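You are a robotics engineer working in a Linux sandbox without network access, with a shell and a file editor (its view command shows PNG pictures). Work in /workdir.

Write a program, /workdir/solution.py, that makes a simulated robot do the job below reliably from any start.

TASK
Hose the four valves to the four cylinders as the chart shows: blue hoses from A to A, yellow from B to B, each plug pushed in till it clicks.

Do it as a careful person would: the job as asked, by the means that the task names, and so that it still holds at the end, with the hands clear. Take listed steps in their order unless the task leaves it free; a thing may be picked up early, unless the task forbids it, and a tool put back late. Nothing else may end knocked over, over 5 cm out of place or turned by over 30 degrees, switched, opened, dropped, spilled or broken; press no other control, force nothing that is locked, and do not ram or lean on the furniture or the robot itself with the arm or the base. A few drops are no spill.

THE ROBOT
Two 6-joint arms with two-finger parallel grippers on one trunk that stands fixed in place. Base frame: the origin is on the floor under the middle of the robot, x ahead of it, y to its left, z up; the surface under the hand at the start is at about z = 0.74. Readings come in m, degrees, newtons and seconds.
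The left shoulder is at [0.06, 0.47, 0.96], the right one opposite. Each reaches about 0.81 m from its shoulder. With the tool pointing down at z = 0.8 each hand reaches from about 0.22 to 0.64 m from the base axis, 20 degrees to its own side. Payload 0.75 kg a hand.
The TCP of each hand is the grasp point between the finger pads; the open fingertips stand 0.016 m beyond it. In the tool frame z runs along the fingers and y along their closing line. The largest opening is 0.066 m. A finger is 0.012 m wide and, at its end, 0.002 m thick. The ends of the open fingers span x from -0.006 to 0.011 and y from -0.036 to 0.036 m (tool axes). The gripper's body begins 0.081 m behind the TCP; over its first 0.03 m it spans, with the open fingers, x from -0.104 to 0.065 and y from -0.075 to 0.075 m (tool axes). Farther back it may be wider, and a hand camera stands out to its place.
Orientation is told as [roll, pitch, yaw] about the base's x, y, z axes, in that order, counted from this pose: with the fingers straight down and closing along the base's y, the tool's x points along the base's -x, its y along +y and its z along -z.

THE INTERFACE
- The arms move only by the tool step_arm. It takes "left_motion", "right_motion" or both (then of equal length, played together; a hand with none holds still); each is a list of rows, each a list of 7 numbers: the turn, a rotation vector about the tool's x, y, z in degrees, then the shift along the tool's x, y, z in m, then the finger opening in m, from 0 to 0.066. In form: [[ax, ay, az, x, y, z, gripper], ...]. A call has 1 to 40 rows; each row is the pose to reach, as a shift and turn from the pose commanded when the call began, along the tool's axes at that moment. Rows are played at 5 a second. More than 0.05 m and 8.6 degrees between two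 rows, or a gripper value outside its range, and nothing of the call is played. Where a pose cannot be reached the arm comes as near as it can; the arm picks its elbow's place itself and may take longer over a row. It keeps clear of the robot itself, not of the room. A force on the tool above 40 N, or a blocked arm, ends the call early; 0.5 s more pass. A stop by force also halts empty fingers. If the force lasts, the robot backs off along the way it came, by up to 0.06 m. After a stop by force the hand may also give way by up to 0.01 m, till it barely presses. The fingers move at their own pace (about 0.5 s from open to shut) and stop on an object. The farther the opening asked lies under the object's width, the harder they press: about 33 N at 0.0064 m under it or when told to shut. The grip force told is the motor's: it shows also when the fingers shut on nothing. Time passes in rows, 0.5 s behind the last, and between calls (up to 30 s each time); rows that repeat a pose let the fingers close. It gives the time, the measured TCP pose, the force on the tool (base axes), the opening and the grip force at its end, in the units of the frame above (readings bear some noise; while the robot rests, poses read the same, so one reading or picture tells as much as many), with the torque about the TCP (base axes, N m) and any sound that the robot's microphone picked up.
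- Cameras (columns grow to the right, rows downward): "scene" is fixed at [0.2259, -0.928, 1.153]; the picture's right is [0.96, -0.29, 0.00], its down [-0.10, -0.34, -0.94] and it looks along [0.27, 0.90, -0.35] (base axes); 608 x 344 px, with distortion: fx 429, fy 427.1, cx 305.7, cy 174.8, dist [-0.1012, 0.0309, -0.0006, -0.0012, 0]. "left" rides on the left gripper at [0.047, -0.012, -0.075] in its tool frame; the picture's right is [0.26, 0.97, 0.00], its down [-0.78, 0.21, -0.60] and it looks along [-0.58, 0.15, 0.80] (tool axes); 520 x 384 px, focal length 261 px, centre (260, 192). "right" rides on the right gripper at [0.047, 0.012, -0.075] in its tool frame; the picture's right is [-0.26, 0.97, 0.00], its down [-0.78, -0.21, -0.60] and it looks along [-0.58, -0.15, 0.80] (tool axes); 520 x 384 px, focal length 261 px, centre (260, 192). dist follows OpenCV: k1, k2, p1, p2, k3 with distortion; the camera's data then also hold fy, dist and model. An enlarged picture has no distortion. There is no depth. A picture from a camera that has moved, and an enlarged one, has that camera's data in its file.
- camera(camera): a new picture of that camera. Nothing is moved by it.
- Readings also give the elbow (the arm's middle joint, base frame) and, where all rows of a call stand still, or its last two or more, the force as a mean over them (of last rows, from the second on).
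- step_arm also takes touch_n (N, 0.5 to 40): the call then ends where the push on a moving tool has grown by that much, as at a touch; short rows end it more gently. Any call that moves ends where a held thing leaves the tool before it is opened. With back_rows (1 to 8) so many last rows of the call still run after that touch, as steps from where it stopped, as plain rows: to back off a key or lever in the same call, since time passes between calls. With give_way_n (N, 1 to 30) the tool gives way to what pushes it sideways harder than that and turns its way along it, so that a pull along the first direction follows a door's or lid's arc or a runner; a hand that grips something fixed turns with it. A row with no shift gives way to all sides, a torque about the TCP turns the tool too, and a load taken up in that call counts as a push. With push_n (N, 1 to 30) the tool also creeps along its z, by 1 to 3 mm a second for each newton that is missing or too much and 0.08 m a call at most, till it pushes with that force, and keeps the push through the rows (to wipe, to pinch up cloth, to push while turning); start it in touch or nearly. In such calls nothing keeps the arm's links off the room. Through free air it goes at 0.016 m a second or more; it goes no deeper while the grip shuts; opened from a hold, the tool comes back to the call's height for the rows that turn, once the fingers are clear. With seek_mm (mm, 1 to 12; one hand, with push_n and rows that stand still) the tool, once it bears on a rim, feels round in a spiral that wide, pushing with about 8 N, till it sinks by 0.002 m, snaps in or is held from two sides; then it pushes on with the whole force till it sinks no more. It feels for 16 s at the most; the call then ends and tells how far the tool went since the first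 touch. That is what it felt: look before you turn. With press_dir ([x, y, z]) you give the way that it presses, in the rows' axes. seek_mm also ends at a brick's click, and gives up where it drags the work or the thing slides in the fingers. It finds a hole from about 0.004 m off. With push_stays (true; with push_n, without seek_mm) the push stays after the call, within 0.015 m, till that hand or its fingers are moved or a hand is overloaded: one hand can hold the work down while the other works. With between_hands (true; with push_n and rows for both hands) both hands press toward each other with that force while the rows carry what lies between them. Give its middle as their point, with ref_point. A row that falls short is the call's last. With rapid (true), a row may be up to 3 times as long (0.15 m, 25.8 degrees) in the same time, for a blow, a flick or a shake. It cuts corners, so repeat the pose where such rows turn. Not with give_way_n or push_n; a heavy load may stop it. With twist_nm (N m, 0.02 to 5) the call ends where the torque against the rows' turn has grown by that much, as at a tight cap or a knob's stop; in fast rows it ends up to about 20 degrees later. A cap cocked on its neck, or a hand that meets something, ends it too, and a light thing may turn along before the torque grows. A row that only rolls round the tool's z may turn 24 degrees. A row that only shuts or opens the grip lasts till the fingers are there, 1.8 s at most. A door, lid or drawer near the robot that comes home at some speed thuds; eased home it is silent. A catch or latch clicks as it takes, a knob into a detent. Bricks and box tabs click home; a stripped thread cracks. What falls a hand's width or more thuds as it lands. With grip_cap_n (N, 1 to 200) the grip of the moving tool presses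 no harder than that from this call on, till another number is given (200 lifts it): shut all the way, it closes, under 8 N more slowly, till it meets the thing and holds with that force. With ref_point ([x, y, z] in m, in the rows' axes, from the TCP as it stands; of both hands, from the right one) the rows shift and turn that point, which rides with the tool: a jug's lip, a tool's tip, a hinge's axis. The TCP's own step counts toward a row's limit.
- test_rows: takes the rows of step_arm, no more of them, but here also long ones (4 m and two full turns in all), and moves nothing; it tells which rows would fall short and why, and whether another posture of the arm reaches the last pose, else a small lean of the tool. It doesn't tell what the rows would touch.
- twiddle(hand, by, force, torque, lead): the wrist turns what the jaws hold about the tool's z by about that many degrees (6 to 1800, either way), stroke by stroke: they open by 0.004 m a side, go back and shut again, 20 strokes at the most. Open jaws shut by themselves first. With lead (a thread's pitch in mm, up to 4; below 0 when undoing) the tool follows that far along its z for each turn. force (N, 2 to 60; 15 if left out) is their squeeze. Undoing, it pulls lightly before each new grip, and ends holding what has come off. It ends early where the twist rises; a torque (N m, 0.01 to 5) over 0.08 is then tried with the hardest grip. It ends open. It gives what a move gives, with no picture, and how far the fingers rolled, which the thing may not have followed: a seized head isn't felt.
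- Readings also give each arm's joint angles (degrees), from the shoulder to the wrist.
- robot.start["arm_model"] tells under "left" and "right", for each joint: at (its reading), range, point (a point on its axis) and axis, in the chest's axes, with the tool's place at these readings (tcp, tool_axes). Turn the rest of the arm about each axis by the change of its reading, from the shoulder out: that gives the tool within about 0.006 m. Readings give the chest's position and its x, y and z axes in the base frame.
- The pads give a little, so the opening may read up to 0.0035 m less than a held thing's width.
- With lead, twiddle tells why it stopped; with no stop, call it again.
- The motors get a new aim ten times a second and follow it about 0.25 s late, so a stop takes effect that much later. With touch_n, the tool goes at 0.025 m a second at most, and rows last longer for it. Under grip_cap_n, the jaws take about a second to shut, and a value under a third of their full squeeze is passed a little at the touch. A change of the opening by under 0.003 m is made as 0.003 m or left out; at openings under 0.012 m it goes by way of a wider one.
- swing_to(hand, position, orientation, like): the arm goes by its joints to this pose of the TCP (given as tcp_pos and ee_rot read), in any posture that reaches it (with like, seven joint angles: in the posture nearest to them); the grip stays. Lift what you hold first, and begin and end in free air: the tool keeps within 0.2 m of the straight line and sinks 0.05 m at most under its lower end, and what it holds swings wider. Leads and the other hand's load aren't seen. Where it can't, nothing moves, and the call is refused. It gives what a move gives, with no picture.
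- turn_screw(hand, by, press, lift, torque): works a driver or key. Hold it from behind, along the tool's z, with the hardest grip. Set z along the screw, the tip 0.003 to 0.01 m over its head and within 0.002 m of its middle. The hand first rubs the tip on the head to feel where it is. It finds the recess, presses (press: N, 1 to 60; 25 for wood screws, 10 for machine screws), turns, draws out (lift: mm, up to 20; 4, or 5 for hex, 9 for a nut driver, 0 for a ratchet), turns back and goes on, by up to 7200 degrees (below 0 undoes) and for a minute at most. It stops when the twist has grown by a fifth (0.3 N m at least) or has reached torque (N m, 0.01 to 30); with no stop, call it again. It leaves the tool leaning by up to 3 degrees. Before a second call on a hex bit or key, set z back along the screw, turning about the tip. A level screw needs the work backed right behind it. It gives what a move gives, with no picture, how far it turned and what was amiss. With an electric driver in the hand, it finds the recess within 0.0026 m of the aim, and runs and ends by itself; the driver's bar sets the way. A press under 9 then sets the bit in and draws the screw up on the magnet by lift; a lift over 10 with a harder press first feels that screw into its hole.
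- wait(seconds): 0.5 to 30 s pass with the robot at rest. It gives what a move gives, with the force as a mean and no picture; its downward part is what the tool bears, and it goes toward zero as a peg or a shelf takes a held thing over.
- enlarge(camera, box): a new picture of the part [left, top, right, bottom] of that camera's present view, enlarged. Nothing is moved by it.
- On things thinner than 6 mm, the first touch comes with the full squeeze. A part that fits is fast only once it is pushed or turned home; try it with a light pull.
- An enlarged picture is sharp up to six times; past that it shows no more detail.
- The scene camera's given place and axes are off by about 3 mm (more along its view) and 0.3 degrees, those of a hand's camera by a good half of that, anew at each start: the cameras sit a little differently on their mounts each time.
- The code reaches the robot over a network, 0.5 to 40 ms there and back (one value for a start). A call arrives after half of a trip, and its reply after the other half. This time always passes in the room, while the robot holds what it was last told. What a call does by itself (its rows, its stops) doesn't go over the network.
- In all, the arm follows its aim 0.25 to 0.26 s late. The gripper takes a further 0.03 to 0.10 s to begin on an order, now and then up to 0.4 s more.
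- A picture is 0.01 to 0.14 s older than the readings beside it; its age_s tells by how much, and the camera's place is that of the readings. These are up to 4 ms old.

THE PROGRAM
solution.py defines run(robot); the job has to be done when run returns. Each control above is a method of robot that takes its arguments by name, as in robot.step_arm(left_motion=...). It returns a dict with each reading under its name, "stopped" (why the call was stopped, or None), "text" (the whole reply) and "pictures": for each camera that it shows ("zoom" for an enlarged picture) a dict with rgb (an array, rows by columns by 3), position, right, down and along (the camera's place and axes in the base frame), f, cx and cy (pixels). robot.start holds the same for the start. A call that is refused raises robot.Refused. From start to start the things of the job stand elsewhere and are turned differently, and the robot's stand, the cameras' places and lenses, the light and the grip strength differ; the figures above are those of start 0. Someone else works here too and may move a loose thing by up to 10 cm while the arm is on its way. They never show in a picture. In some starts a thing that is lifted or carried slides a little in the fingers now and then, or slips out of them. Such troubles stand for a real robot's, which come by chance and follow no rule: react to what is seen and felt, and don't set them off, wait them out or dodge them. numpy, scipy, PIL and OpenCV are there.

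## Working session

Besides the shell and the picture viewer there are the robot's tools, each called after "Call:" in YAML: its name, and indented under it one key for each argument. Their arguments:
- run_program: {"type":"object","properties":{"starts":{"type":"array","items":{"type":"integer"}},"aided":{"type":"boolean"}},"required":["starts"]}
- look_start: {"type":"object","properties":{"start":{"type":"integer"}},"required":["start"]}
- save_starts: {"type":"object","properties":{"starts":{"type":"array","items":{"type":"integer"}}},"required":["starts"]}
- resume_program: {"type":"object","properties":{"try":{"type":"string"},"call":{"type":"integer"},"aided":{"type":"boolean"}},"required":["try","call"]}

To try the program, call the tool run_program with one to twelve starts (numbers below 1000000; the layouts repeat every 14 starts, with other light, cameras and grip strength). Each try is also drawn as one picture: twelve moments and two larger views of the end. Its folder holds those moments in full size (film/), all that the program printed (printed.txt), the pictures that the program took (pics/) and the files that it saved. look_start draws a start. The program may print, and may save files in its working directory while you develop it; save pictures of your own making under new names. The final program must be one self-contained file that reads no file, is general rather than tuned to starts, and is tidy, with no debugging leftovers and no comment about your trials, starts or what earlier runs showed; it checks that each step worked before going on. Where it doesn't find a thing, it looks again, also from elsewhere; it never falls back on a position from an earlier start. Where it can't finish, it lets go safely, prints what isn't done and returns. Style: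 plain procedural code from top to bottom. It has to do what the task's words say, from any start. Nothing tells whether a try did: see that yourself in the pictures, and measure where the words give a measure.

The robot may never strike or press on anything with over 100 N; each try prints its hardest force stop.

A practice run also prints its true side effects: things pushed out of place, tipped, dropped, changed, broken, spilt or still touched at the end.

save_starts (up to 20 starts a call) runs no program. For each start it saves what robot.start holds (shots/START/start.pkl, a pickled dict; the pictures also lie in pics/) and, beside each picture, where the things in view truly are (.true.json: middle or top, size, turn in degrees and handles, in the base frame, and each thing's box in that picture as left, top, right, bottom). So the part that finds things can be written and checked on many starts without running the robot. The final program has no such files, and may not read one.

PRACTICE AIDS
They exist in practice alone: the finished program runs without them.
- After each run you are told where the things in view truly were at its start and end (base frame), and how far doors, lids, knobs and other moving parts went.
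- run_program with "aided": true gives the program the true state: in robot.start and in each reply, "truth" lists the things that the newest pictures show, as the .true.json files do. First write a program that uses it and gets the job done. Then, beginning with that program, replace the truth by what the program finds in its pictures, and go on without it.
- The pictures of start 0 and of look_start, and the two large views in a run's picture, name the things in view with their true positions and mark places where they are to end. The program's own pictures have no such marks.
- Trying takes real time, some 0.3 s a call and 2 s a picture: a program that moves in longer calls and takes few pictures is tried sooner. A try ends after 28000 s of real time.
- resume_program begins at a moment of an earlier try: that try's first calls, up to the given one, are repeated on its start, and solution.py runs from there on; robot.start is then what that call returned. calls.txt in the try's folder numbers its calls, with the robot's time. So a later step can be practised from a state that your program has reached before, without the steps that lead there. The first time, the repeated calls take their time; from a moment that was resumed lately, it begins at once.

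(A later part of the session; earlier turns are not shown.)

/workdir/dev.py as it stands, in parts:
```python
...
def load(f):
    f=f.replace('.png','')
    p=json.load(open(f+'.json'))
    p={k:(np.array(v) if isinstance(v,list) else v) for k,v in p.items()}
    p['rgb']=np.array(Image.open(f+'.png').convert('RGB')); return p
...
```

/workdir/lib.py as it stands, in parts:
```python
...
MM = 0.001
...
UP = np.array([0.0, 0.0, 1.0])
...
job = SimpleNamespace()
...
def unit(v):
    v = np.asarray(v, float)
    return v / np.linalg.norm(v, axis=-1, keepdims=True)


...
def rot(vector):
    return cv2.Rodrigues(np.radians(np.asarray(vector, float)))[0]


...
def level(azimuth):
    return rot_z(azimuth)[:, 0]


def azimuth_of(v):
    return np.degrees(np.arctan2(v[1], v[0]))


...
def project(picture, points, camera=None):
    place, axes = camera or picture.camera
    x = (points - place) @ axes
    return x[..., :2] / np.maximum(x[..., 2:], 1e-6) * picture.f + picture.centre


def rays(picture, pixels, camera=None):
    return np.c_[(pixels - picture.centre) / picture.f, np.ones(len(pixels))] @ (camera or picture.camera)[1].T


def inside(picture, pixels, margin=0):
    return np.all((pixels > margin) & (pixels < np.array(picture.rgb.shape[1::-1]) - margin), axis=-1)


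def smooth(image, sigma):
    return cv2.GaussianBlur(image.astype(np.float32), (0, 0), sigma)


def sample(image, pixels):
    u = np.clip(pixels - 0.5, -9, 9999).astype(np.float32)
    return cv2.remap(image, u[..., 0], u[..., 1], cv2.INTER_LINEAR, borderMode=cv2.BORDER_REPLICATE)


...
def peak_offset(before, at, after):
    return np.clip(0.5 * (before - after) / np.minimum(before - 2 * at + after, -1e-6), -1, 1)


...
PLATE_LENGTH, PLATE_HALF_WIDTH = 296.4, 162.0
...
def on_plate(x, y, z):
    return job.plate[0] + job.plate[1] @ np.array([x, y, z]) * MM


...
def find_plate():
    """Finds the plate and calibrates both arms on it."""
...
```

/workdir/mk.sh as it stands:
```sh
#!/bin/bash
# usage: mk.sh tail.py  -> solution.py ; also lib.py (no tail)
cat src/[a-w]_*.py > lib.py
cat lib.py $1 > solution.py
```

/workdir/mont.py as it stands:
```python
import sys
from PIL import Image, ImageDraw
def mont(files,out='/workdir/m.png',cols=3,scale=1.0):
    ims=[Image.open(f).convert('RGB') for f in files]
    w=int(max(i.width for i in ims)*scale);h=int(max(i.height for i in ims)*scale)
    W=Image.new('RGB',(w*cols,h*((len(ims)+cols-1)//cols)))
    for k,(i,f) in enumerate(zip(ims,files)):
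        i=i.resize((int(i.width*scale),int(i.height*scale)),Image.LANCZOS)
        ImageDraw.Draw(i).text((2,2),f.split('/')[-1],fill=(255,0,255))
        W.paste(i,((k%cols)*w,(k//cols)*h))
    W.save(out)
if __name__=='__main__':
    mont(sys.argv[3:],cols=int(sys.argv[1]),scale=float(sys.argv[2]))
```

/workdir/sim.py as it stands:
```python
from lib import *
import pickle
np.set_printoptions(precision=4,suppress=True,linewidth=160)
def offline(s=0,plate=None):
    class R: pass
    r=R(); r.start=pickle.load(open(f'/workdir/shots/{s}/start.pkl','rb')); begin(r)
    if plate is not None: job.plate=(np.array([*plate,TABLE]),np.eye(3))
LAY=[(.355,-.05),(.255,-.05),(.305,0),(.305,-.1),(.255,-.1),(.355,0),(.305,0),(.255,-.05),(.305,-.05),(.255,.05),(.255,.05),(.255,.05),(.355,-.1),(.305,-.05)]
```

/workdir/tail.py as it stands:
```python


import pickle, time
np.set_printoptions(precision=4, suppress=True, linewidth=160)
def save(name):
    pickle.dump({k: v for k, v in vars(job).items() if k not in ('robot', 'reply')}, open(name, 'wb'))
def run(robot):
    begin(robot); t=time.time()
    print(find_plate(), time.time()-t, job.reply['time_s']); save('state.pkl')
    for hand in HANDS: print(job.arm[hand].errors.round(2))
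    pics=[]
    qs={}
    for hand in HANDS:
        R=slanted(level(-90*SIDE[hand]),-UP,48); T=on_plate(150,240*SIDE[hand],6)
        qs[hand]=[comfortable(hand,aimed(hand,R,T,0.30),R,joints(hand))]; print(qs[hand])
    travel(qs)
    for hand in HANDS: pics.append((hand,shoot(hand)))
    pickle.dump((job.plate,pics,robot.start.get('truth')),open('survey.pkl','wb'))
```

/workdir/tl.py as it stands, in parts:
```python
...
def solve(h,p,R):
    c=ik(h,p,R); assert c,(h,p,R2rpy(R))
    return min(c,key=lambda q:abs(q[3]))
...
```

Call:
run_program:
  starts: [6,10,12]
  aided: true

```text
start 6: the program ran to its end; ended at 59 s after 34 calls; force stops 0; side effects: none; picture: runs/010_start6/film.png
truly, at the start (base frame, m): blue air hose middle [0.288, 0.324, 0.743]; blue hose plug middle [0.284, 0.222, 0.746], turned 25.0 degrees; blue hose plug middle [0.327, 0.23, 0.746], turned 24.0 degrees; blue air hose middle [0.45, 0.349, 0.744]; blue hose plug middle [0.389, 0.286, 0.746], turned 162.0 degrees; blue hose plug middle [0.434, 0.231, 0.746], turned 166.0 degrees; blue air hose middle [0.474, 0.344, 0.744]; blue hose plug middle [0.485, 0.242, 0.747], turned -29.0 degrees; blue hose plug middle [0.526, 0.258, 0.746], turned 18.0 degrees; blue air hose middle [0.651, 0.317, 0.743]; blue hose plug middle [0.624, 0.219, 0.746], turned 3.0 degrees; blue hose plug middle [0.668, 0.216, 0.746], turned 11.0 degrees; yellow air hose middle [0.382, -0.393, 0.744]; yellow hose plug middle [0.36, -0.291, 0.746], turned -1.0 degrees; yellow hose plug middle [0.398, -0.297, 0.747], turned -59.0 degrees; yellow air hose middle [0.402, -0.313, 0.743]
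truly, at the end (base frame, m): blue air hose middle [0.288, 0.324, 0.743]; blue hose plug middle [0.284, 0.222, 0.746], turned 25.0 degrees; blue hose plug middle [0.327, 0.23, 0.746], turned 24.0 degrees; blue air hose middle [0.45, 0.349, 0.744]; blue hose plug middle [0.389, 0.286, 0.746], turned 162.0 degrees; blue hose plug middle [0.434, 0.231, 0.746], turned 166.0 degrees; blue air hose middle [0.474, 0.344, 0.744]; blue hose plug middle [0.485, 0.242, 0.747], turned -29.0 degrees; blue hose plug middle [0.526, 0.258, 0.746], turned 18.0 degrees; blue air hose middle [0.651, 0.317, 0.743]; blue hose plug middle [0.624, 0.219, 0.746], turned 3.0 degrees; blue hose plug middle [0.668, 0.216, 0.746], turned 11.0 degrees; yellow air hose middle [0.382, -0.393, 0.744]; yellow hose plug middle [0.36, -0.291, 0.746], turned -1.0 degrees; yellow hose plug middle [0.398, -0.297, 0.747], turned -59.0 degrees; yellow air hose middle [0.402, -0.313, 0.743]
  plate left 814 0.86
  calibrated [ 8.29 -3.12  0.02  0.    0.   -0.73] [0.]
  plate left 848 0.87
  calibrated [ 7.2  -1.42  0.08  0.    0.01 -0.47] [0. 0.]
  plate left 691 0.77
  calibrated [ 7.38 -1.49 -0.06 -0.01  0.01 -0.31] [0.1 0.1 0.1]
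  plate left 619 0.7
  calibrated [ 7.02 -1.69  0.04 -0.01  0.02 -0.35] [0.2 0.1 0.1 0.1]
  plate left 637 0.75
  calibrated [ 6.26 -2.    0.16  0.    0.04 -0.42] [0.2 0.1 0.1 0.2 0.2]
  plate left 730 0.78
  calibrated [ 7.36 -1.65  0.22 -0.    0.03 -0.25] [0.2 0.1 0.1 0.1 0.2 0.2]
  plate left 701 0.76
  calibrated [ 9.73 -0.41  0.23  0.    0.03  0.04] [0.3 0.1 0.1 0.2 0.2 0.2 0.3]
  plate right 737 0.91
  calibrated [ 8.27 -1.06  0.29 -0.    0.03 -0.15] [0.3 0.1 0.1 0.2 0.2 0.2 0.2 0. ]
  plate right 778 0.85
  calibrated [10.17 -0.79  0.44 -0.01  0.04  0.11] [0.3 0.1 0.1 0.1 0.2 0.2 0.3 0.1 0.1]
  plate right 693 0.81
  calibrated [11.75 -0.39  0.53 -0.03  0.03  0.3 ] [0.3 0.1 0.1 0.1 0.2 0.2 0.3 0.4 0.2 0.2]
  plate right 669 0.76
  calibrated [11.54  0.24  0.63 -0.02  0.04  0.28] [0.3 0.1 0.1 0.2 0.2 0.2 0.3 0.7 0.3 0.4 0.4]
  plate right 703 0.83
  calibrated [11.34  0.42  0.71 -0.03  0.06  0.25] [0.3 0.1 0.1 0.2 0.2 0.2 0.3 0.7 0.4 0.5 0.3 0.1]
  plate right 745 0.8
  calibrated [11.15  0.45  0.66 -0.02  0.06  0.23] [0.3 0.1 0.1 0.2 0.2 0.2 0.3 0.6 0.4 0.5 0.3 0.1 0.2]
  plate right 713 0.79
  calibrated [11.31  0.41  0.66 -0.02  0.06  0.25] [0.3 0.1 0.1 0.2 0.2 0.2 0.3 0.7 0.4 0.5 0.3 0.1 0.3 0.1]
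True 59.358243227005005 54.7
[-0.49 -0.03  0.23  0.43 -1.32  0.52  0.03  0.01 -0.65  0.13 -0.12  0.    0.55  0.71 -1.21 -0.03  0.02 -0.02]
[ 0.53  0.21 -0.28 -0.73 -2.12 -2.96 -0.03 -0.01 -1.99 -0.17 -0.16  0.01 -2.01 -0.82  1.55  0.03  0.   -0.01]
[array([ 2.2716, 18.4641, 98.4845, 45.4059, 70.4875, 71.7681])]
[array([ 1.5342, 18.6152, 98.0229, 46.5078, 71.5512, 75.9042])]

start 10: the program ran to its end; ended at 58 s after 34 calls; force stops 0; side effects: none; picture: runs/010_start10/film.png
truly, at the start (base frame, m): blue air hose middle [0.297, 0.389, 0.743]; blue hose plug middle [0.291, 0.288, 0.746], turned 59.0 degrees; blue air hose middle [0.366, 0.418, 0.743]; blue hose plug middle [0.34, 0.313, 0.746], turned 172.0 degrees; blue hose plug middle [0.381, 0.324, 0.746], turned -5.0 degrees; blue air hose middle [0.446, 0.379, 0.743]; blue hose plug middle [0.433, 0.278, 0.746], turned 9.0 degrees; blue hose plug middle [0.477, 0.282, 0.746], turned 6.0 degrees; blue air hose middle [0.57, 0.383, 0.743]; blue hose plug middle [0.534, 0.288, 0.746], turned -2.0 degrees; blue hose plug middle [0.577, 0.282, 0.746], turned 6.0 degrees; yellow air hose middle [0.297, -0.303, 0.744]; yellow hose plug middle [0.24, -0.22, 0.746], turned 22.0 degrees; yellow hose plug middle [0.273, -0.203, 0.746], turned 21.0 degrees; yellow air hose middle [0.335, -0.311, 0.744]; yellow hose plug middle [0.344, -0.212, 0.746], turned 159.0 degrees
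truly, at the end (base frame, m): blue air hose middle [0.297, 0.389, 0.743]; blue hose plug middle [0.249, 0.3, 0.746], turned -10.0 degrees; blue hose plug middle [0.291, 0.288, 0.746], turned 59.0 degrees; blue air hose middle [0.366, 0.418, 0.743]; blue hose plug middle [0.34, 0.313, 0.746], turned 172.0 degrees; blue hose plug middle [0.381, 0.324, 0.746], turned -5.0 degrees; blue air hose middle [0.446, 0.379, 0.743]; blue hose plug middle [0.433, 0.278, 0.746], turned 9.0 degrees; blue hose plug middle [0.477, 0.282, 0.746], turned 6.0 degrees; blue air hose middle [0.57, 0.383, 0.743]; blue hose plug middle [0.534, 0.288, 0.746], turned -2.0 degrees; blue hose plug middle [0.577, 0.282, 0.746], turned 6.0 degrees; yellow air hose middle [0.297, -0.303, 0.744]; yellow hose plug middle [0.24, -0.22, 0.746], turned 22.0 degrees; yellow hose plug middle [0.273, -0.203, 0.746], turned 21.0 degrees; yellow air hose middle [0.335, -0.311, 0.744]
  plate left 599 0.88
  calibrated [-41.19  51.83  -0.    -0.     0.     0.02] [0.]
  plate left 674 0.74
  calibrated [-40.42  52.32   0.01  -0.    -0.     0.81] [0.1 0.1]
  plate left 640 0.74
  calibrated [-41.35  52.81  -0.04   0.    -0.01   0.49] [0.1 0.1 0.1]
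  plate left 680 0.72
  calibrated [-41.23  52.57   0.19   0.01  -0.01   0.43] [0.1 0.1 0.2 0.3]
  plate left 667 0.77
  calibrated [-43.52  51.3    0.39   0.01  -0.02   0.16] [0.1 0.1 0.1 0.2 0. ]
  plate left 807 0.85
  calibrated [-39.3   53.4    0.42   0.01  -0.02   0.7 ] [0.1 0.1 0.1 0.2 0.1 0.1]
  plate left 758 0.8
  calibrated [-41.08  52.46   0.43   0.01  -0.02   0.45] [0.1 0.2 0.1 0.2 0.  0.2 0.2]
  plate right 704 0.83
  calibrated [-48.58  49.43   0.5    0.    -0.02  -0.58] [0.1 0.2 0.1 0.2 0.  0.2 0.2 0. ]
  plate right 638 0.74
  calibrated [-44.35  51.2    0.51   0.    -0.01   0.01] [0.1 0.2 0.1 0.2 0.  0.2 0.2 0.1 0.1]
  plate right 558 0.67
  calibrated [-43.65  51.32   0.72  -0.02  -0.     0.11] [0.1 0.2 0.1 0.2 0.  0.2 0.2 0.1 0.1 0.1]
  plate right 604 0.69
  calibrated [-43.67  51.34   0.82  -0.03   0.01   0.11] [0.1 0.2 0.1 0.2 0.  0.2 0.2 0.1 0.3 0.3 0.3]
  plate right 625 0.74
  calibrated [-43.02  51.33   0.75  -0.02   0.01   0.2 ] [0.1 0.2 0.1 0.2 0.  0.2 0.2 0.2 0.3 0.3 0.3 0.3]
  plate right 752 0.83
  calibrated [-43.27  51.42   0.71  -0.01  -0.     0.16] [0.1 0.2 0.1 0.2 0.  0.2 0.2 0.4 0.4 0.3 0.4 0.2 0.1]
  plate right 809 0.84
  calibrated [-43.34  51.51   0.83  -0.04   0.01   0.16] [0.1 0.2 0.1 0.2 0.  0.2 0.2 0.4 0.3 0.3 0.3 0.3 0.1 0.3]
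True 56.24337553977966 53.4
[ 0.25 -0.31 -0.17 -1.5   0.36  0.14 -0.03  0.23 -1.62  0.15  0.32 -0.01  1.27 -0.74 -2.07 -0.03 -0.05  0.01]
[-0.43  0.04  0.27  1.93 -1.11 -5.21  0.03 -0.23 -1.68  0.12 -0.18 -0.01 -0.23 -0.62  1.61 -0.06  0.08 -0.01]
[array([ -6.1406,   9.5531, 111.6573,  46.4012,  70.7849,  64.0913])]
[array([ 10.9015,  10.6699, 109.6887,  46.6404,  62.2786,  80.4921])]

start 12: the program ran to its end; ended at 58 s after 34 calls; force stops 0; side effects: none; picture: runs/010_start12/film.png
truly, at the start (base frame, m): blue air hose middle [0.305, 0.241, 0.74]; blue hose plug middle [0.336, 0.143, 0.746], turned -148.0 degrees; blue hose plug middle [0.374, 0.166, 0.746], turned -149.0 degrees; blue air hose middle [0.421, 0.237, 0.743]; blue hose plug middle [0.419, 0.135, 0.746], turned 18.0 degrees; blue hose plug middle [0.462, 0.144, 0.746], turned 26.0 degrees; blue air hose middle [0.523, 0.257, 0.743]; blue hose plug middle [0.53, 0.155, 0.746], turned 23.0 degrees; blue hose plug middle [0.572, 0.168, 0.746], turned 30.0 degrees; blue air hose middle [0.653, 0.206, 0.743]; blue hose plug middle [0.645, 0.104, 0.746], turned 14.0 degrees; blue hose plug middle [0.688, 0.11, 0.746], turned 22.0 degrees; yellow air hose middle [0.367, -0.401, 0.743]; yellow hose plug middle [0.338, -0.302, 0.746], turned 7.0 degrees; yellow hose plug middle [0.382, -0.3, 0.746], turned -179.0 degrees; yellow air hose middle [0.496, -0.414, 0.744]
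truly, at the end (base frame, m): blue air hose middle [0.305, 0.241, 0.74]; blue hose plug middle [0.336, 0.143, 0.746], turned -148.0 degrees; blue hose plug middle [0.374, 0.166, 0.746], turned -149.0 degrees; blue air hose middle [0.421, 0.237, 0.743]; blue hose plug middle [0.419, 0.135, 0.746], turned 18.0 degrees; blue hose plug middle [0.462, 0.144, 0.746], turned 26.0 degrees; blue air hose middle [0.523, 0.257, 0.743]; blue hose plug middle [0.53, 0.155, 0.746], turned 23.0 degrees; blue hose plug middle [0.572, 0.168, 0.746], turned 30.0 degrees; blue air hose middle [0.653, 0.206, 0.743]; blue hose plug middle [0.645, 0.104, 0.746], turned 14.0 degrees; blue hose plug middle [0.688, 0.11, 0.746], turned 22.0 degrees; yellow air hose middle [0.367, -0.401, 0.743]; yellow hose plug middle [0.338, -0.302, 0.746], turned 7.0 degrees; yellow hose plug middle [0.382, -0.3, 0.746], turned -179.0 degrees; yellow air hose middle [0.496, -0.414, 0.744]
  plate left 738 0.75
  calibrated [ 59.72 -95.83  -0.02  -0.     0.     2.4 ] [0.]
  plate left 718 0.77
  calibrated [ 51.11 -98.9    0.25   0.02   0.     0.12] [0.2 0.2]
  plate left 817 0.85
  calibrated [ 51.1  -98.14   0.26   0.02   0.01   0.27] [0.2 0.2 0.1]
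  plate left 825 0.87
  calibrated [ 51.31 -99.6    0.21   0.    -0.01   0.18] [0.2 0.2 0.2 0.1]
  plate left 648 0.72
  calibrated [ 51.22 -98.97   0.31   0.01   0.     0.2 ] [0.4 0.1 0.1 0.1 0.3]
  plate left 621 0.69
  calibrated [ 51.52 -98.96   0.28   0.01  -0.     0.22] [0.3 0.1 0.2 0.2 0.4 0.2]
  plate left 705 0.81
  calibrated [ 50.85 -99.12   0.31   0.01   0.     0.15] [0.3 0.1 0.2 0.3 0.6 0.1 0.3]
  plate right 726 0.8
  calibrated [ 51.12 -98.76   0.32   0.    -0.     0.18] [0.3 0.1 0.2 0.3 0.6 0.1 0.3 0. ]
  plate right 594 0.74
  calibrated [ 50.51 -98.61   0.56  -0.02   0.     0.11] [0.3 0.1 0.2 0.3 0.6 0.1 0.3 0.1 0. ]
  plate right 722 0.79
  calibrated [ 52.55 -96.61   0.44  -0.01   0.     0.31] [0.3 0.1 0.2 0.3 0.6 0.1 0.3 0.1 0.1 0.1]
  plate right 742 0.77
  calibrated [ 52.45 -96.92   0.55  -0.01   0.     0.3 ] [0.3 0.1 0.2 0.3 0.6 0.1 0.3 0.1 0.2 0.3 0.3]
  plate right 576 0.68
  calibrated [ 52.29 -97.27   0.54  -0.02   0.01   0.29] [0.3 0.1 0.2 0.3 0.6 0.1 0.3 0.2 0.2 0.4 0.2 0.3]
  plate right 592 0.67
  calibrated [ 51.37 -97.09   0.68  -0.04   0.02   0.2 ] [0.3 0.1 0.2 0.3 0.6 0.1 0.3 0.2 0.2 0.5 0.1 0.4 0.3]
  plate right 532 0.65
  calibrated [ 51.37 -97.1    0.71  -0.04   0.02   0.2 ] [0.3 0.1 0.2 0.3 0.6 0.1 0.3 0.2 0.3 0.6 0.1 0.3 0.3 0.5]
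True 58.39736247062683 53.7
[-0.03 -0.03 -0.15 -0.9   2.24 -2.95 -0.01  1.69 -1.37  0.16  0.16  0.    0.48 -0.34  1.92 -0.07  0.12  0.02]
[-0.9   0.1  -0.14  3.83  1.04  0.61  0.01 -1.69 -1.46  0.27 -0.03 -0.01  0.   -1.72 -0.44  0.11 -0.03  0.03]
[array([13.8685, 27.4199, 83.5693, 46.6119, 63.2279, 88.2616])]
[array([-8.8509, 26.6703, 84.7843, 37.871 , 79.3386, 67.9461])]
```

```bash
cd /workdir
python3 mont.py 3 1.0 $(for s in 6 10 12; do ls runs/010_start$s/pics/*left.png | tail -1; done) $(for s in 6 10 12; do ls runs/010_start$s/pics/*right.png | tail -1; done) $(ls runs/010_start6/pics/*right.png | head -4 | tail -3)
```

```text
(no output)
```

View /workdir/m.png

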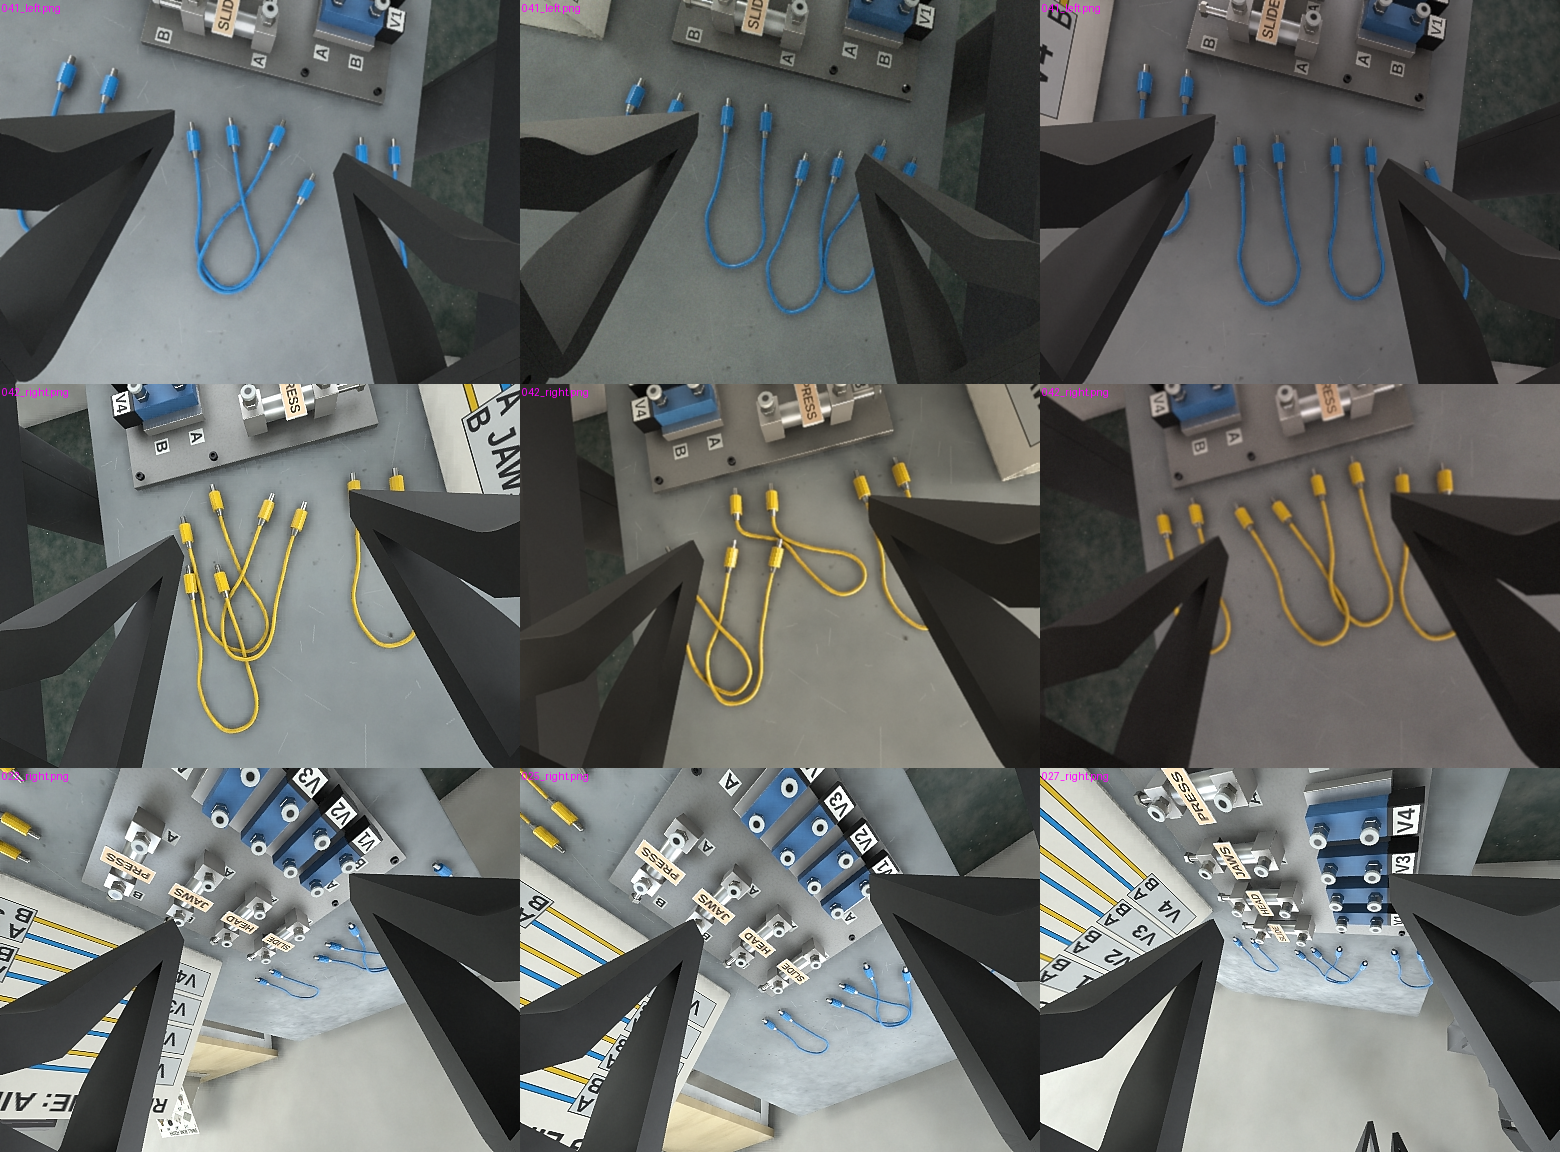

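```bash
cd /workdir && cat > src/c_plug.py <<'EOF'


# ---------------------------------------------------------------- plugs in pictures

# A plug is given by the middle of its coloured sleeve and its axis, which points to the steel stem.
SLEEVE_RADIUS, SLEEVE_HALF, STEM_RADIUS, STEM_END, CONE_END = np.array([6.5, 11.0, 3.0, 20.5, 20.5]) * MM
CONE_RADII = np.array([4.2, 2.5]) * MM
SLEEVE_SIDE, SLEEVE_RIM, STEEL = range(3)


def tint(rgb, colour):
    r, g, b = np.moveaxis(rgb, -1, 0)
    return b - r if colour == "blue" else np.minimum(r, 1.25 * g) - b


def colour_map(picture, colour):
    """For each pixel, from 0 to 1, how surely it has a hose's colour."""
    rgb = smooth(picture.rgb, 0.7)
    return np.clip((tint(rgb, colour) / (rgb.max(2) + 20) - 0.3) / 0.2, 0, 1)


def in_fingers(points, width):
    """Which points, in the tool frame, lie inside the fingers."""
    x, y, back = points[..., 0], np.abs(points[..., 1]) - width / 2, 16.5 * MM - points[..., 2]
    return (back > 0) & (y > -0.5 * MM) & (y < 3 * MM + 0.43 * back) & (np.abs(x - 2.5 * MM) < 5.5 * MM + 0.25 * back)


def outline(eye, centre, axis):
    """Points, tangents, outward directions and kinds along a plug's outline as seen from the eye."""
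    away = eye - centre - axis * ((eye - centre) @ axis)
    front = unit(away)
    across = np.cross(axis, front)
    rows = []
    for stations, radii, kind in (
            (np.linspace(1.5 * MM - SLEEVE_HALF, SLEEVE_HALF - 1.5 * MM, 10), [SLEEVE_RADIUS] * 10, SLEEVE_SIDE),
            (np.linspace(SLEEVE_HALF + 3 * MM, STEM_END - 1.5 * MM, 5), [STEM_RADIUS] * 5, STEEL),
            (-np.linspace(SLEEVE_HALF, CONE_END, 7)[2:-1], np.linspace(*CONE_RADII, 7)[2:-1], STEEL)):
        for station, radius, side in ((s, r, side) for s, r in zip(stations, radii) for side in (-1, 1)):
            k = min(radius / np.linalg.norm(away), 1)
            rows.append((centre + station * axis + radius * (side * np.sqrt(1 - k * k) * across + k * front),
                         axis, side * across, kind))
    for station, radius, hub, count, kind in ((SLEEVE_HALF, SLEEVE_RADIUS, STEM_RADIUS, 12, SLEEVE_RIM),
                                              (-SLEEVE_HALF, SLEEVE_RADIUS, CONE_RADII[0], 12, SLEEVE_RIM),
                                              (STEM_END, STEM_RADIUS - 0.5 * MM, 0, 4, STEEL)):
        outward = np.sign(station) * axis
        rim = -front if (eye - centre - station * axis) @ outward > 0 else front
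        for a in np.radians(np.linspace(-66, 66, count)):
            if rim is front or abs(radius * np.sin(a)) > hub + 0.3 * MM:
                rows.append((centre + station * axis + radius * (np.sin(a) * across + np.cos(a) * rim),
                             np.cos(a) * across - np.sin(a) * rim, outward, kind))
    return [np.array(column) for column in zip(*rows)]


def plug_edges(picture, layers, centre, axis, search, holder):
    """Outline points of a plug with the edges that the picture shows near them."""
    eye = picture.camera[0]
    points, tangents, outwards, kinds = outline(eye, centre, axis)
    per_metre = picture.f / np.linalg.norm(centre - eye)
    search = max(2, search * per_metre)
    pixels = project(picture, points)
    normals = unit(project(picture, points + 1e-5 * tangents) - pixels)[:, ::-1] * [1, -1]
    normals *= np.sign(((project(picture, points + 1e-5 * outwards) - pixels) * normals).sum(1))[:, None]
    steps = np.arange(-search - 1.5, search + 1.6, 0.5)
    strip = sample(layers, pixels[:, None] + steps[None, :, None] * normals[:, None])
    drop, steps, rows = strip[:, :-4] - strip[:, 4:], steps[2:-2], np.arange(len(points))
    score = np.where((kinds == STEEL)[:, None], np.abs(drop[..., 1]), drop[..., 0])
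    score /= strip[..., 2].max(1)[:, None] + 20
    best = np.clip((score * (1 - 0.5 * (steps / search) ** 2)).argmax(1), 1, len(steps) - 2)
    offsets = steps[best] + 0.5 * peak_offset(*(score[rows, best + k] for k in (-1, 0, 1)))
    shown = inside(picture, pixels, 2)
    if holder:
        p, R = holder
        sight = points[:, None] + unit(eye - points)[:, None] * np.linspace(0, 0.05, 26)[:, None]
        shown &= ~in_fingers((sight - p) @ R, 2 * SLEEVE_RADIUS).any(1)
    weights = np.clip((score[rows, best] - 0.03) / 0.08, 0, 1) * np.array([0.3, 0.4, 0.25])[kinds]
    return SimpleNamespace(picture=picture, points=points[shown], normals=normals[shown], kinds=kinds[shown],
                           goals=(pixels + normals * offsets[:, None])[shown], weights=weights[shown],
                           search=search, noise=max(0.5, 0.12 * MM * per_metre))


def fit_plug(pictures, colour, centre, axis, prior, holder=None, searches=(2, 1.4, 1, 0.7, 0.5)):
    """Fits a plug to its outline in pictures. prior(centre, axis) gives further misses, in spreads.

    Also gives the share of the outline that fits."""
    def moved(x):
        R = rot(x[3:] @ hinges)
        return centre + x[:3] * MM, R @ axis, R

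    def misses(x):
        c, a, R = moved(x)
        return np.concatenate([((project(e.picture, c + (e.points - centre) @ R.T) - e.goals) * e.normals).sum(1)
                               / e.noise for e in edges] + [prior(c, a)])

    blurred = [smooth(picture.rgb, 0.8) for picture in pictures]
    layers = [np.dstack([tint(rgb, colour), rgb.mean(2), rgb.max(2)]) for rgb in blurred]
    for search in searches:
        edges = [plug_edges(picture, layer, centre, axis, search * MM, holder)
                 for picture, layer in zip(pictures, layers)]
        clear = np.concatenate([e.weights for e in edges])
        width = np.concatenate([np.full(len(e.points), e.search / e.noise) for e in edges])
        hinges, x = np.linalg.svd(axis[None])[2][1:], np.zeros(5)
        for spread in (0.7, 0.7, 0.4, 0.4):
            miss = misses(x)
            J = np.stack([(misses(x + d) - miss) / 1e-3 for d in 1e-3 * np.eye(5)], 1)
            weights = np.ones(len(miss))
            weights[:len(clear)] = clear / (1 + (miss[:len(clear)] / (width * spread)) ** 2) ** 2
            x -= np.linalg.solve(J.T @ (J * weights[:, None]) + 1e-4 * np.eye(5), J.T @ (weights * miss))
        centre, axis, _ = moved(x)
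    fitting = (np.abs(miss[:len(clear)]) < 2.5) & (clear > 0.03)
    job.edges = edges  #DEV
    return centre, axis, fitting.sum() / max(len(fitting), 20)


def silhouette(picture, centre, axis, start, end, radius):
    across = unit(np.cross(axis, centre - picture.camera[0]))
    a = np.arange(16)[:, None] * np.pi / 8
    ring = radius * (np.cos(a) * across + np.sin(a) * np.cross(axis, across))
    ends = np.r_[centre + start * axis + ring, centre + end * axis + ring]
    return cv2.convexHull(project(picture, ends).astype(np.float32))[:, 0]


def spot_plug(picture, colour, centre, axis, radius, turns=(0,), scales=(1,)):
    """The best match of a plug's silhouette within a radius of where it is expected: score, centre, axis."""
    eye, look = picture.camera
    depth = (centre - eye) @ look[:, 2]
    shrink = min(1, depth / picture.f / MM)
    found = cv2.resize(colour_map(picture, colour), None, fx=shrink, fy=shrink, interpolation=cv2.INTER_AREA)
    expected = project(picture, centre)
    pixels = (np.dstack(np.meshgrid(*map(np.arange, found.shape[::-1]))) + 0.5) / shrink
    off = np.linalg.norm(pixels - expected, axis=2) * depth / (radius * picture.f)
    best = (-np.inf, centre, axis)
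    for scale, angle in itertools.product(scales, turns):
        c, a, half = eye + (centre - eye) * scale, rot(unit(centre - eye) * angle) @ axis, int(45 / min(scale, 1))
        masks = []
        for part in np.array([(-11, 11, 6.5), (-13.5, 13.5, 9), (-20, 20, 3), (-28, -22, 2)]) * MM:
            masks.append(np.zeros((2 * half + 1,) * 2, np.uint8))
            corners = (silhouette(picture, c, a, *part) - expected) * shrink + half
            cv2.fillConvexPoly(masks[-1], np.int32(corners * 16), 255, cv2.LINE_AA, 4)
        sleeve, halo, steel, hose = np.float32(masks)
        parts = sleeve, np.maximum(halo - sleeve, 0), np.maximum(steel - sleeve, 0), hose
        template = sum(weight * part / max(part.sum(), 255) for weight, part in zip((1, -0.7, -0.3, 0.15), parts))
        score = cv2.filter2D(found, -1, template, borderType=cv2.BORDER_CONSTANT)
        score = np.where(off < 1, score - 0.1 * off ** 2, -9)
        at = np.unravel_index(score.argmax(), score.shape)
        if score[at] > best[0]:
            best = score[at], eye + rays(picture, pixels[at][None])[0] * depth * scale, a
    return best


def lying(centre, axis):
    """The prior for a plug that lies on the table."""
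    return np.array([(centre[2] - on_plate(0, 0, 0)[2] - SLEEVE_RADIUS) / (0.7 * MM), axis[2] / 0.03])


def plugs_on_table(picture, colour):
    """The plugs that lie on the table, each with how much hose lies where the fingers would come down."""
    xs, ys = np.arange(0.1, 0.95, MM), np.arange(-0.7, 0.7, MM)
    height = on_plate(0, 0, 0)[2] + SLEEVE_RADIUS
    ground = np.stack(np.meshgrid(xs, ys, [height], indexing="ij"), -1)[:, :, 0]
    pixels, local = project(picture, ground), (ground - job.plate[0]) @ job.plate[1] / MM
    free = (np.abs(local[..., 1]) > PLATE_HALF_WIDTH - 25) | (local[..., 0] < 0) | (local[..., 0] > PLATE_LENGTH)
    found = sample(colour_map(picture, colour), pixels) * inside(picture, pixels) * free
    thick = cv2.blur(found, (9, 9))
    count, _, stats, middles = cv2.connectedComponentsWithStats(np.uint8(thick > 0.85))
    plugs = []
    for j, i in np.rint(middles[1:][stats[1:, 4] >= 15]).astype(int):
        score, centre, axis = spot_plug(picture, colour, ground[i, j], level(0), 0.008, range(0, 360, 15))
        axis = unit(axis - (centre - picture.camera[0]) * axis[2] / (centre - picture.camera[0])[2])
        centre, axis, share = fit_plug([picture], colour, centre, axis, lying)
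        print('  plug', np.round(centre, 3), round(azimuth_of(axis)), round(score, 2), round(share, 2))  #DEV
        if score > 0.55 and share > 0.5:
            along, across = np.meshgrid(np.arange(-22, 9), np.r_[-22:-9, 10:23])
            beside = centre + MM * (along[..., None] * axis + across[..., None] * np.cross(UP, axis))
            clutter = sample(found, (beside[..., 1::-1] - [ys[0], xs[0]]) / MM + 0.5).mean()
            plugs.append(SimpleNamespace(centre=centre, axis=axis, clutter=clutter))
    return plugs
EOF
./mk.sh /dev/null; cat >> sim.py <<'EOF'
from PIL import Image
def draw_fit(e,c,a,size=300,half=0.028):
    pic=e.picture; u0=project(pic,c); s=size/2/(half*pic.f/np.linalg.norm(c-pic.camera[0]))
    A=np.array([[s,0,size/2-s*(u0[0]-.5)],[0,s,size/2-s*(u0[1]-.5)]]); im=cv2.warpAffine(pic.rgb,A,(size,size),flags=cv2.INTER_CUBIC)
    im=np.uint8(255*(im/255.)**0.7)
    for u in project(pic,outline(pic.camera[0],c,a)[0]): cv2.circle(im,np.int32((u-u0)*s+size/2),1,(255,0,0),-1)
    for u,w in zip(e.goals,e.weights):
        if w>0.03: cv2.circle(im,np.int32((u-u0)*s+size/2),1,(0,255,0),-1)
    return im
def sheet(ims,cols,out='/workdir/m.png'):
    h=max(i.shape[0] for i in ims); w=max(i.shape[1] for i in ims); W=np.zeros((h*((len(ims)+cols-1)//cols),w*cols,3),np.uint8)
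    for k,i in enumerate(ims): W[k//cols*h:k//cols*h+i.shape[0],k%cols*w:k%cols*w+i.shape[1]]=i
    Image.fromarray(W).save(out)
EOF
cat > t.py <<'EOF'
from sim import *
import time
ims=[]
for s in (6,10,12):
    job.plate,pics,truth=pickle.load(open(f'runs/010_start{s}/survey.pkl','rb'))
    T=np.array([t['centre'] for t in truth if 'plug' in t['name']])
    for h,pic in pics:
        t=time.time(); P=plugs_on_table(pic,'blue' if h=='left' else 'yellow'); im=cv2.resize(pic.rgb,None,fx=1,fy=1)
        print(s,h,round(time.time()-t,1),[(np.round((p.centre-T[np.linalg.norm(T-p.centre,axis=1).argmin()])*1000).astype(int).tolist(),round(float(p.clutter),2)) for p in P])
        for p in P: cv2.arrowedLine(im,np.int32(project(pic,p.centre)),np.int32(project(pic,p.centre+0.03*p.axis)),(255,0,0),1)
        ims.append(im)
sheet(ims[0::2]+ims[1::2],3)
EOF
python3 t.py | grep -v '^  plug'
```

```text
6 left 2.9 [([6, 4, 1], 0.0), ([6, 4, 1], 0.0), ([6, 4, 1], 0.0), ([6, 4, 1], 0.0), ([4, 4, 0], 0.0), ([4, 4, 1], 0.0), ([4, 5, 1], 0.0), ([3, 6, 1], 0.0)]
6 right 2.8 [([10, -1, 1], 0.05), ([14, 58, 1], 0.0), ([9, -1, 0], 0.11), ([19, 93, 0], 0.0), ([74, 69, 0], 0.0), ([108, 50, 0], 0.0)]
10 left 2.5 [([1, 4, 1], 0.0), ([1, 5, 1], 0.0), ([0, 5, 1], 0.0), ([0, 4, 1], 0.0), ([0, 4, 1], 0.0)]
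10 right 2.7 [([3, -1, 1], 0.0), ([19, 59, 1], 0.0), ([55, -12, 1], 0.28), ([62, 54, 1], 0.0), ([164, 45, 1], 0.0), ([208, 50, 1], 0.0)]
12 left 2.0 [([-4, 5, 1], 0.0), ([-5, 6, 1], 0.0), ([-5, 6, 1], 0.0), ([-6, 7, 1], 0.0), ([-6, 6, 1], 0.0), ([-6, 8, 1], 0.0), ([-6, 8, 1], 0.0)]
12 right 3.1 [([-2, 0, 1], 0.0), ([-2, 1, 1], 0.0), ([58, -18, 1], 0.0), ([104, -21, 1], 0.0), ([151, -1, 1], 0.0), ([196, 2, 1], 0.0), ([241, -24, 1], 0.0), ([285, -31, 1], 0.0)]
```

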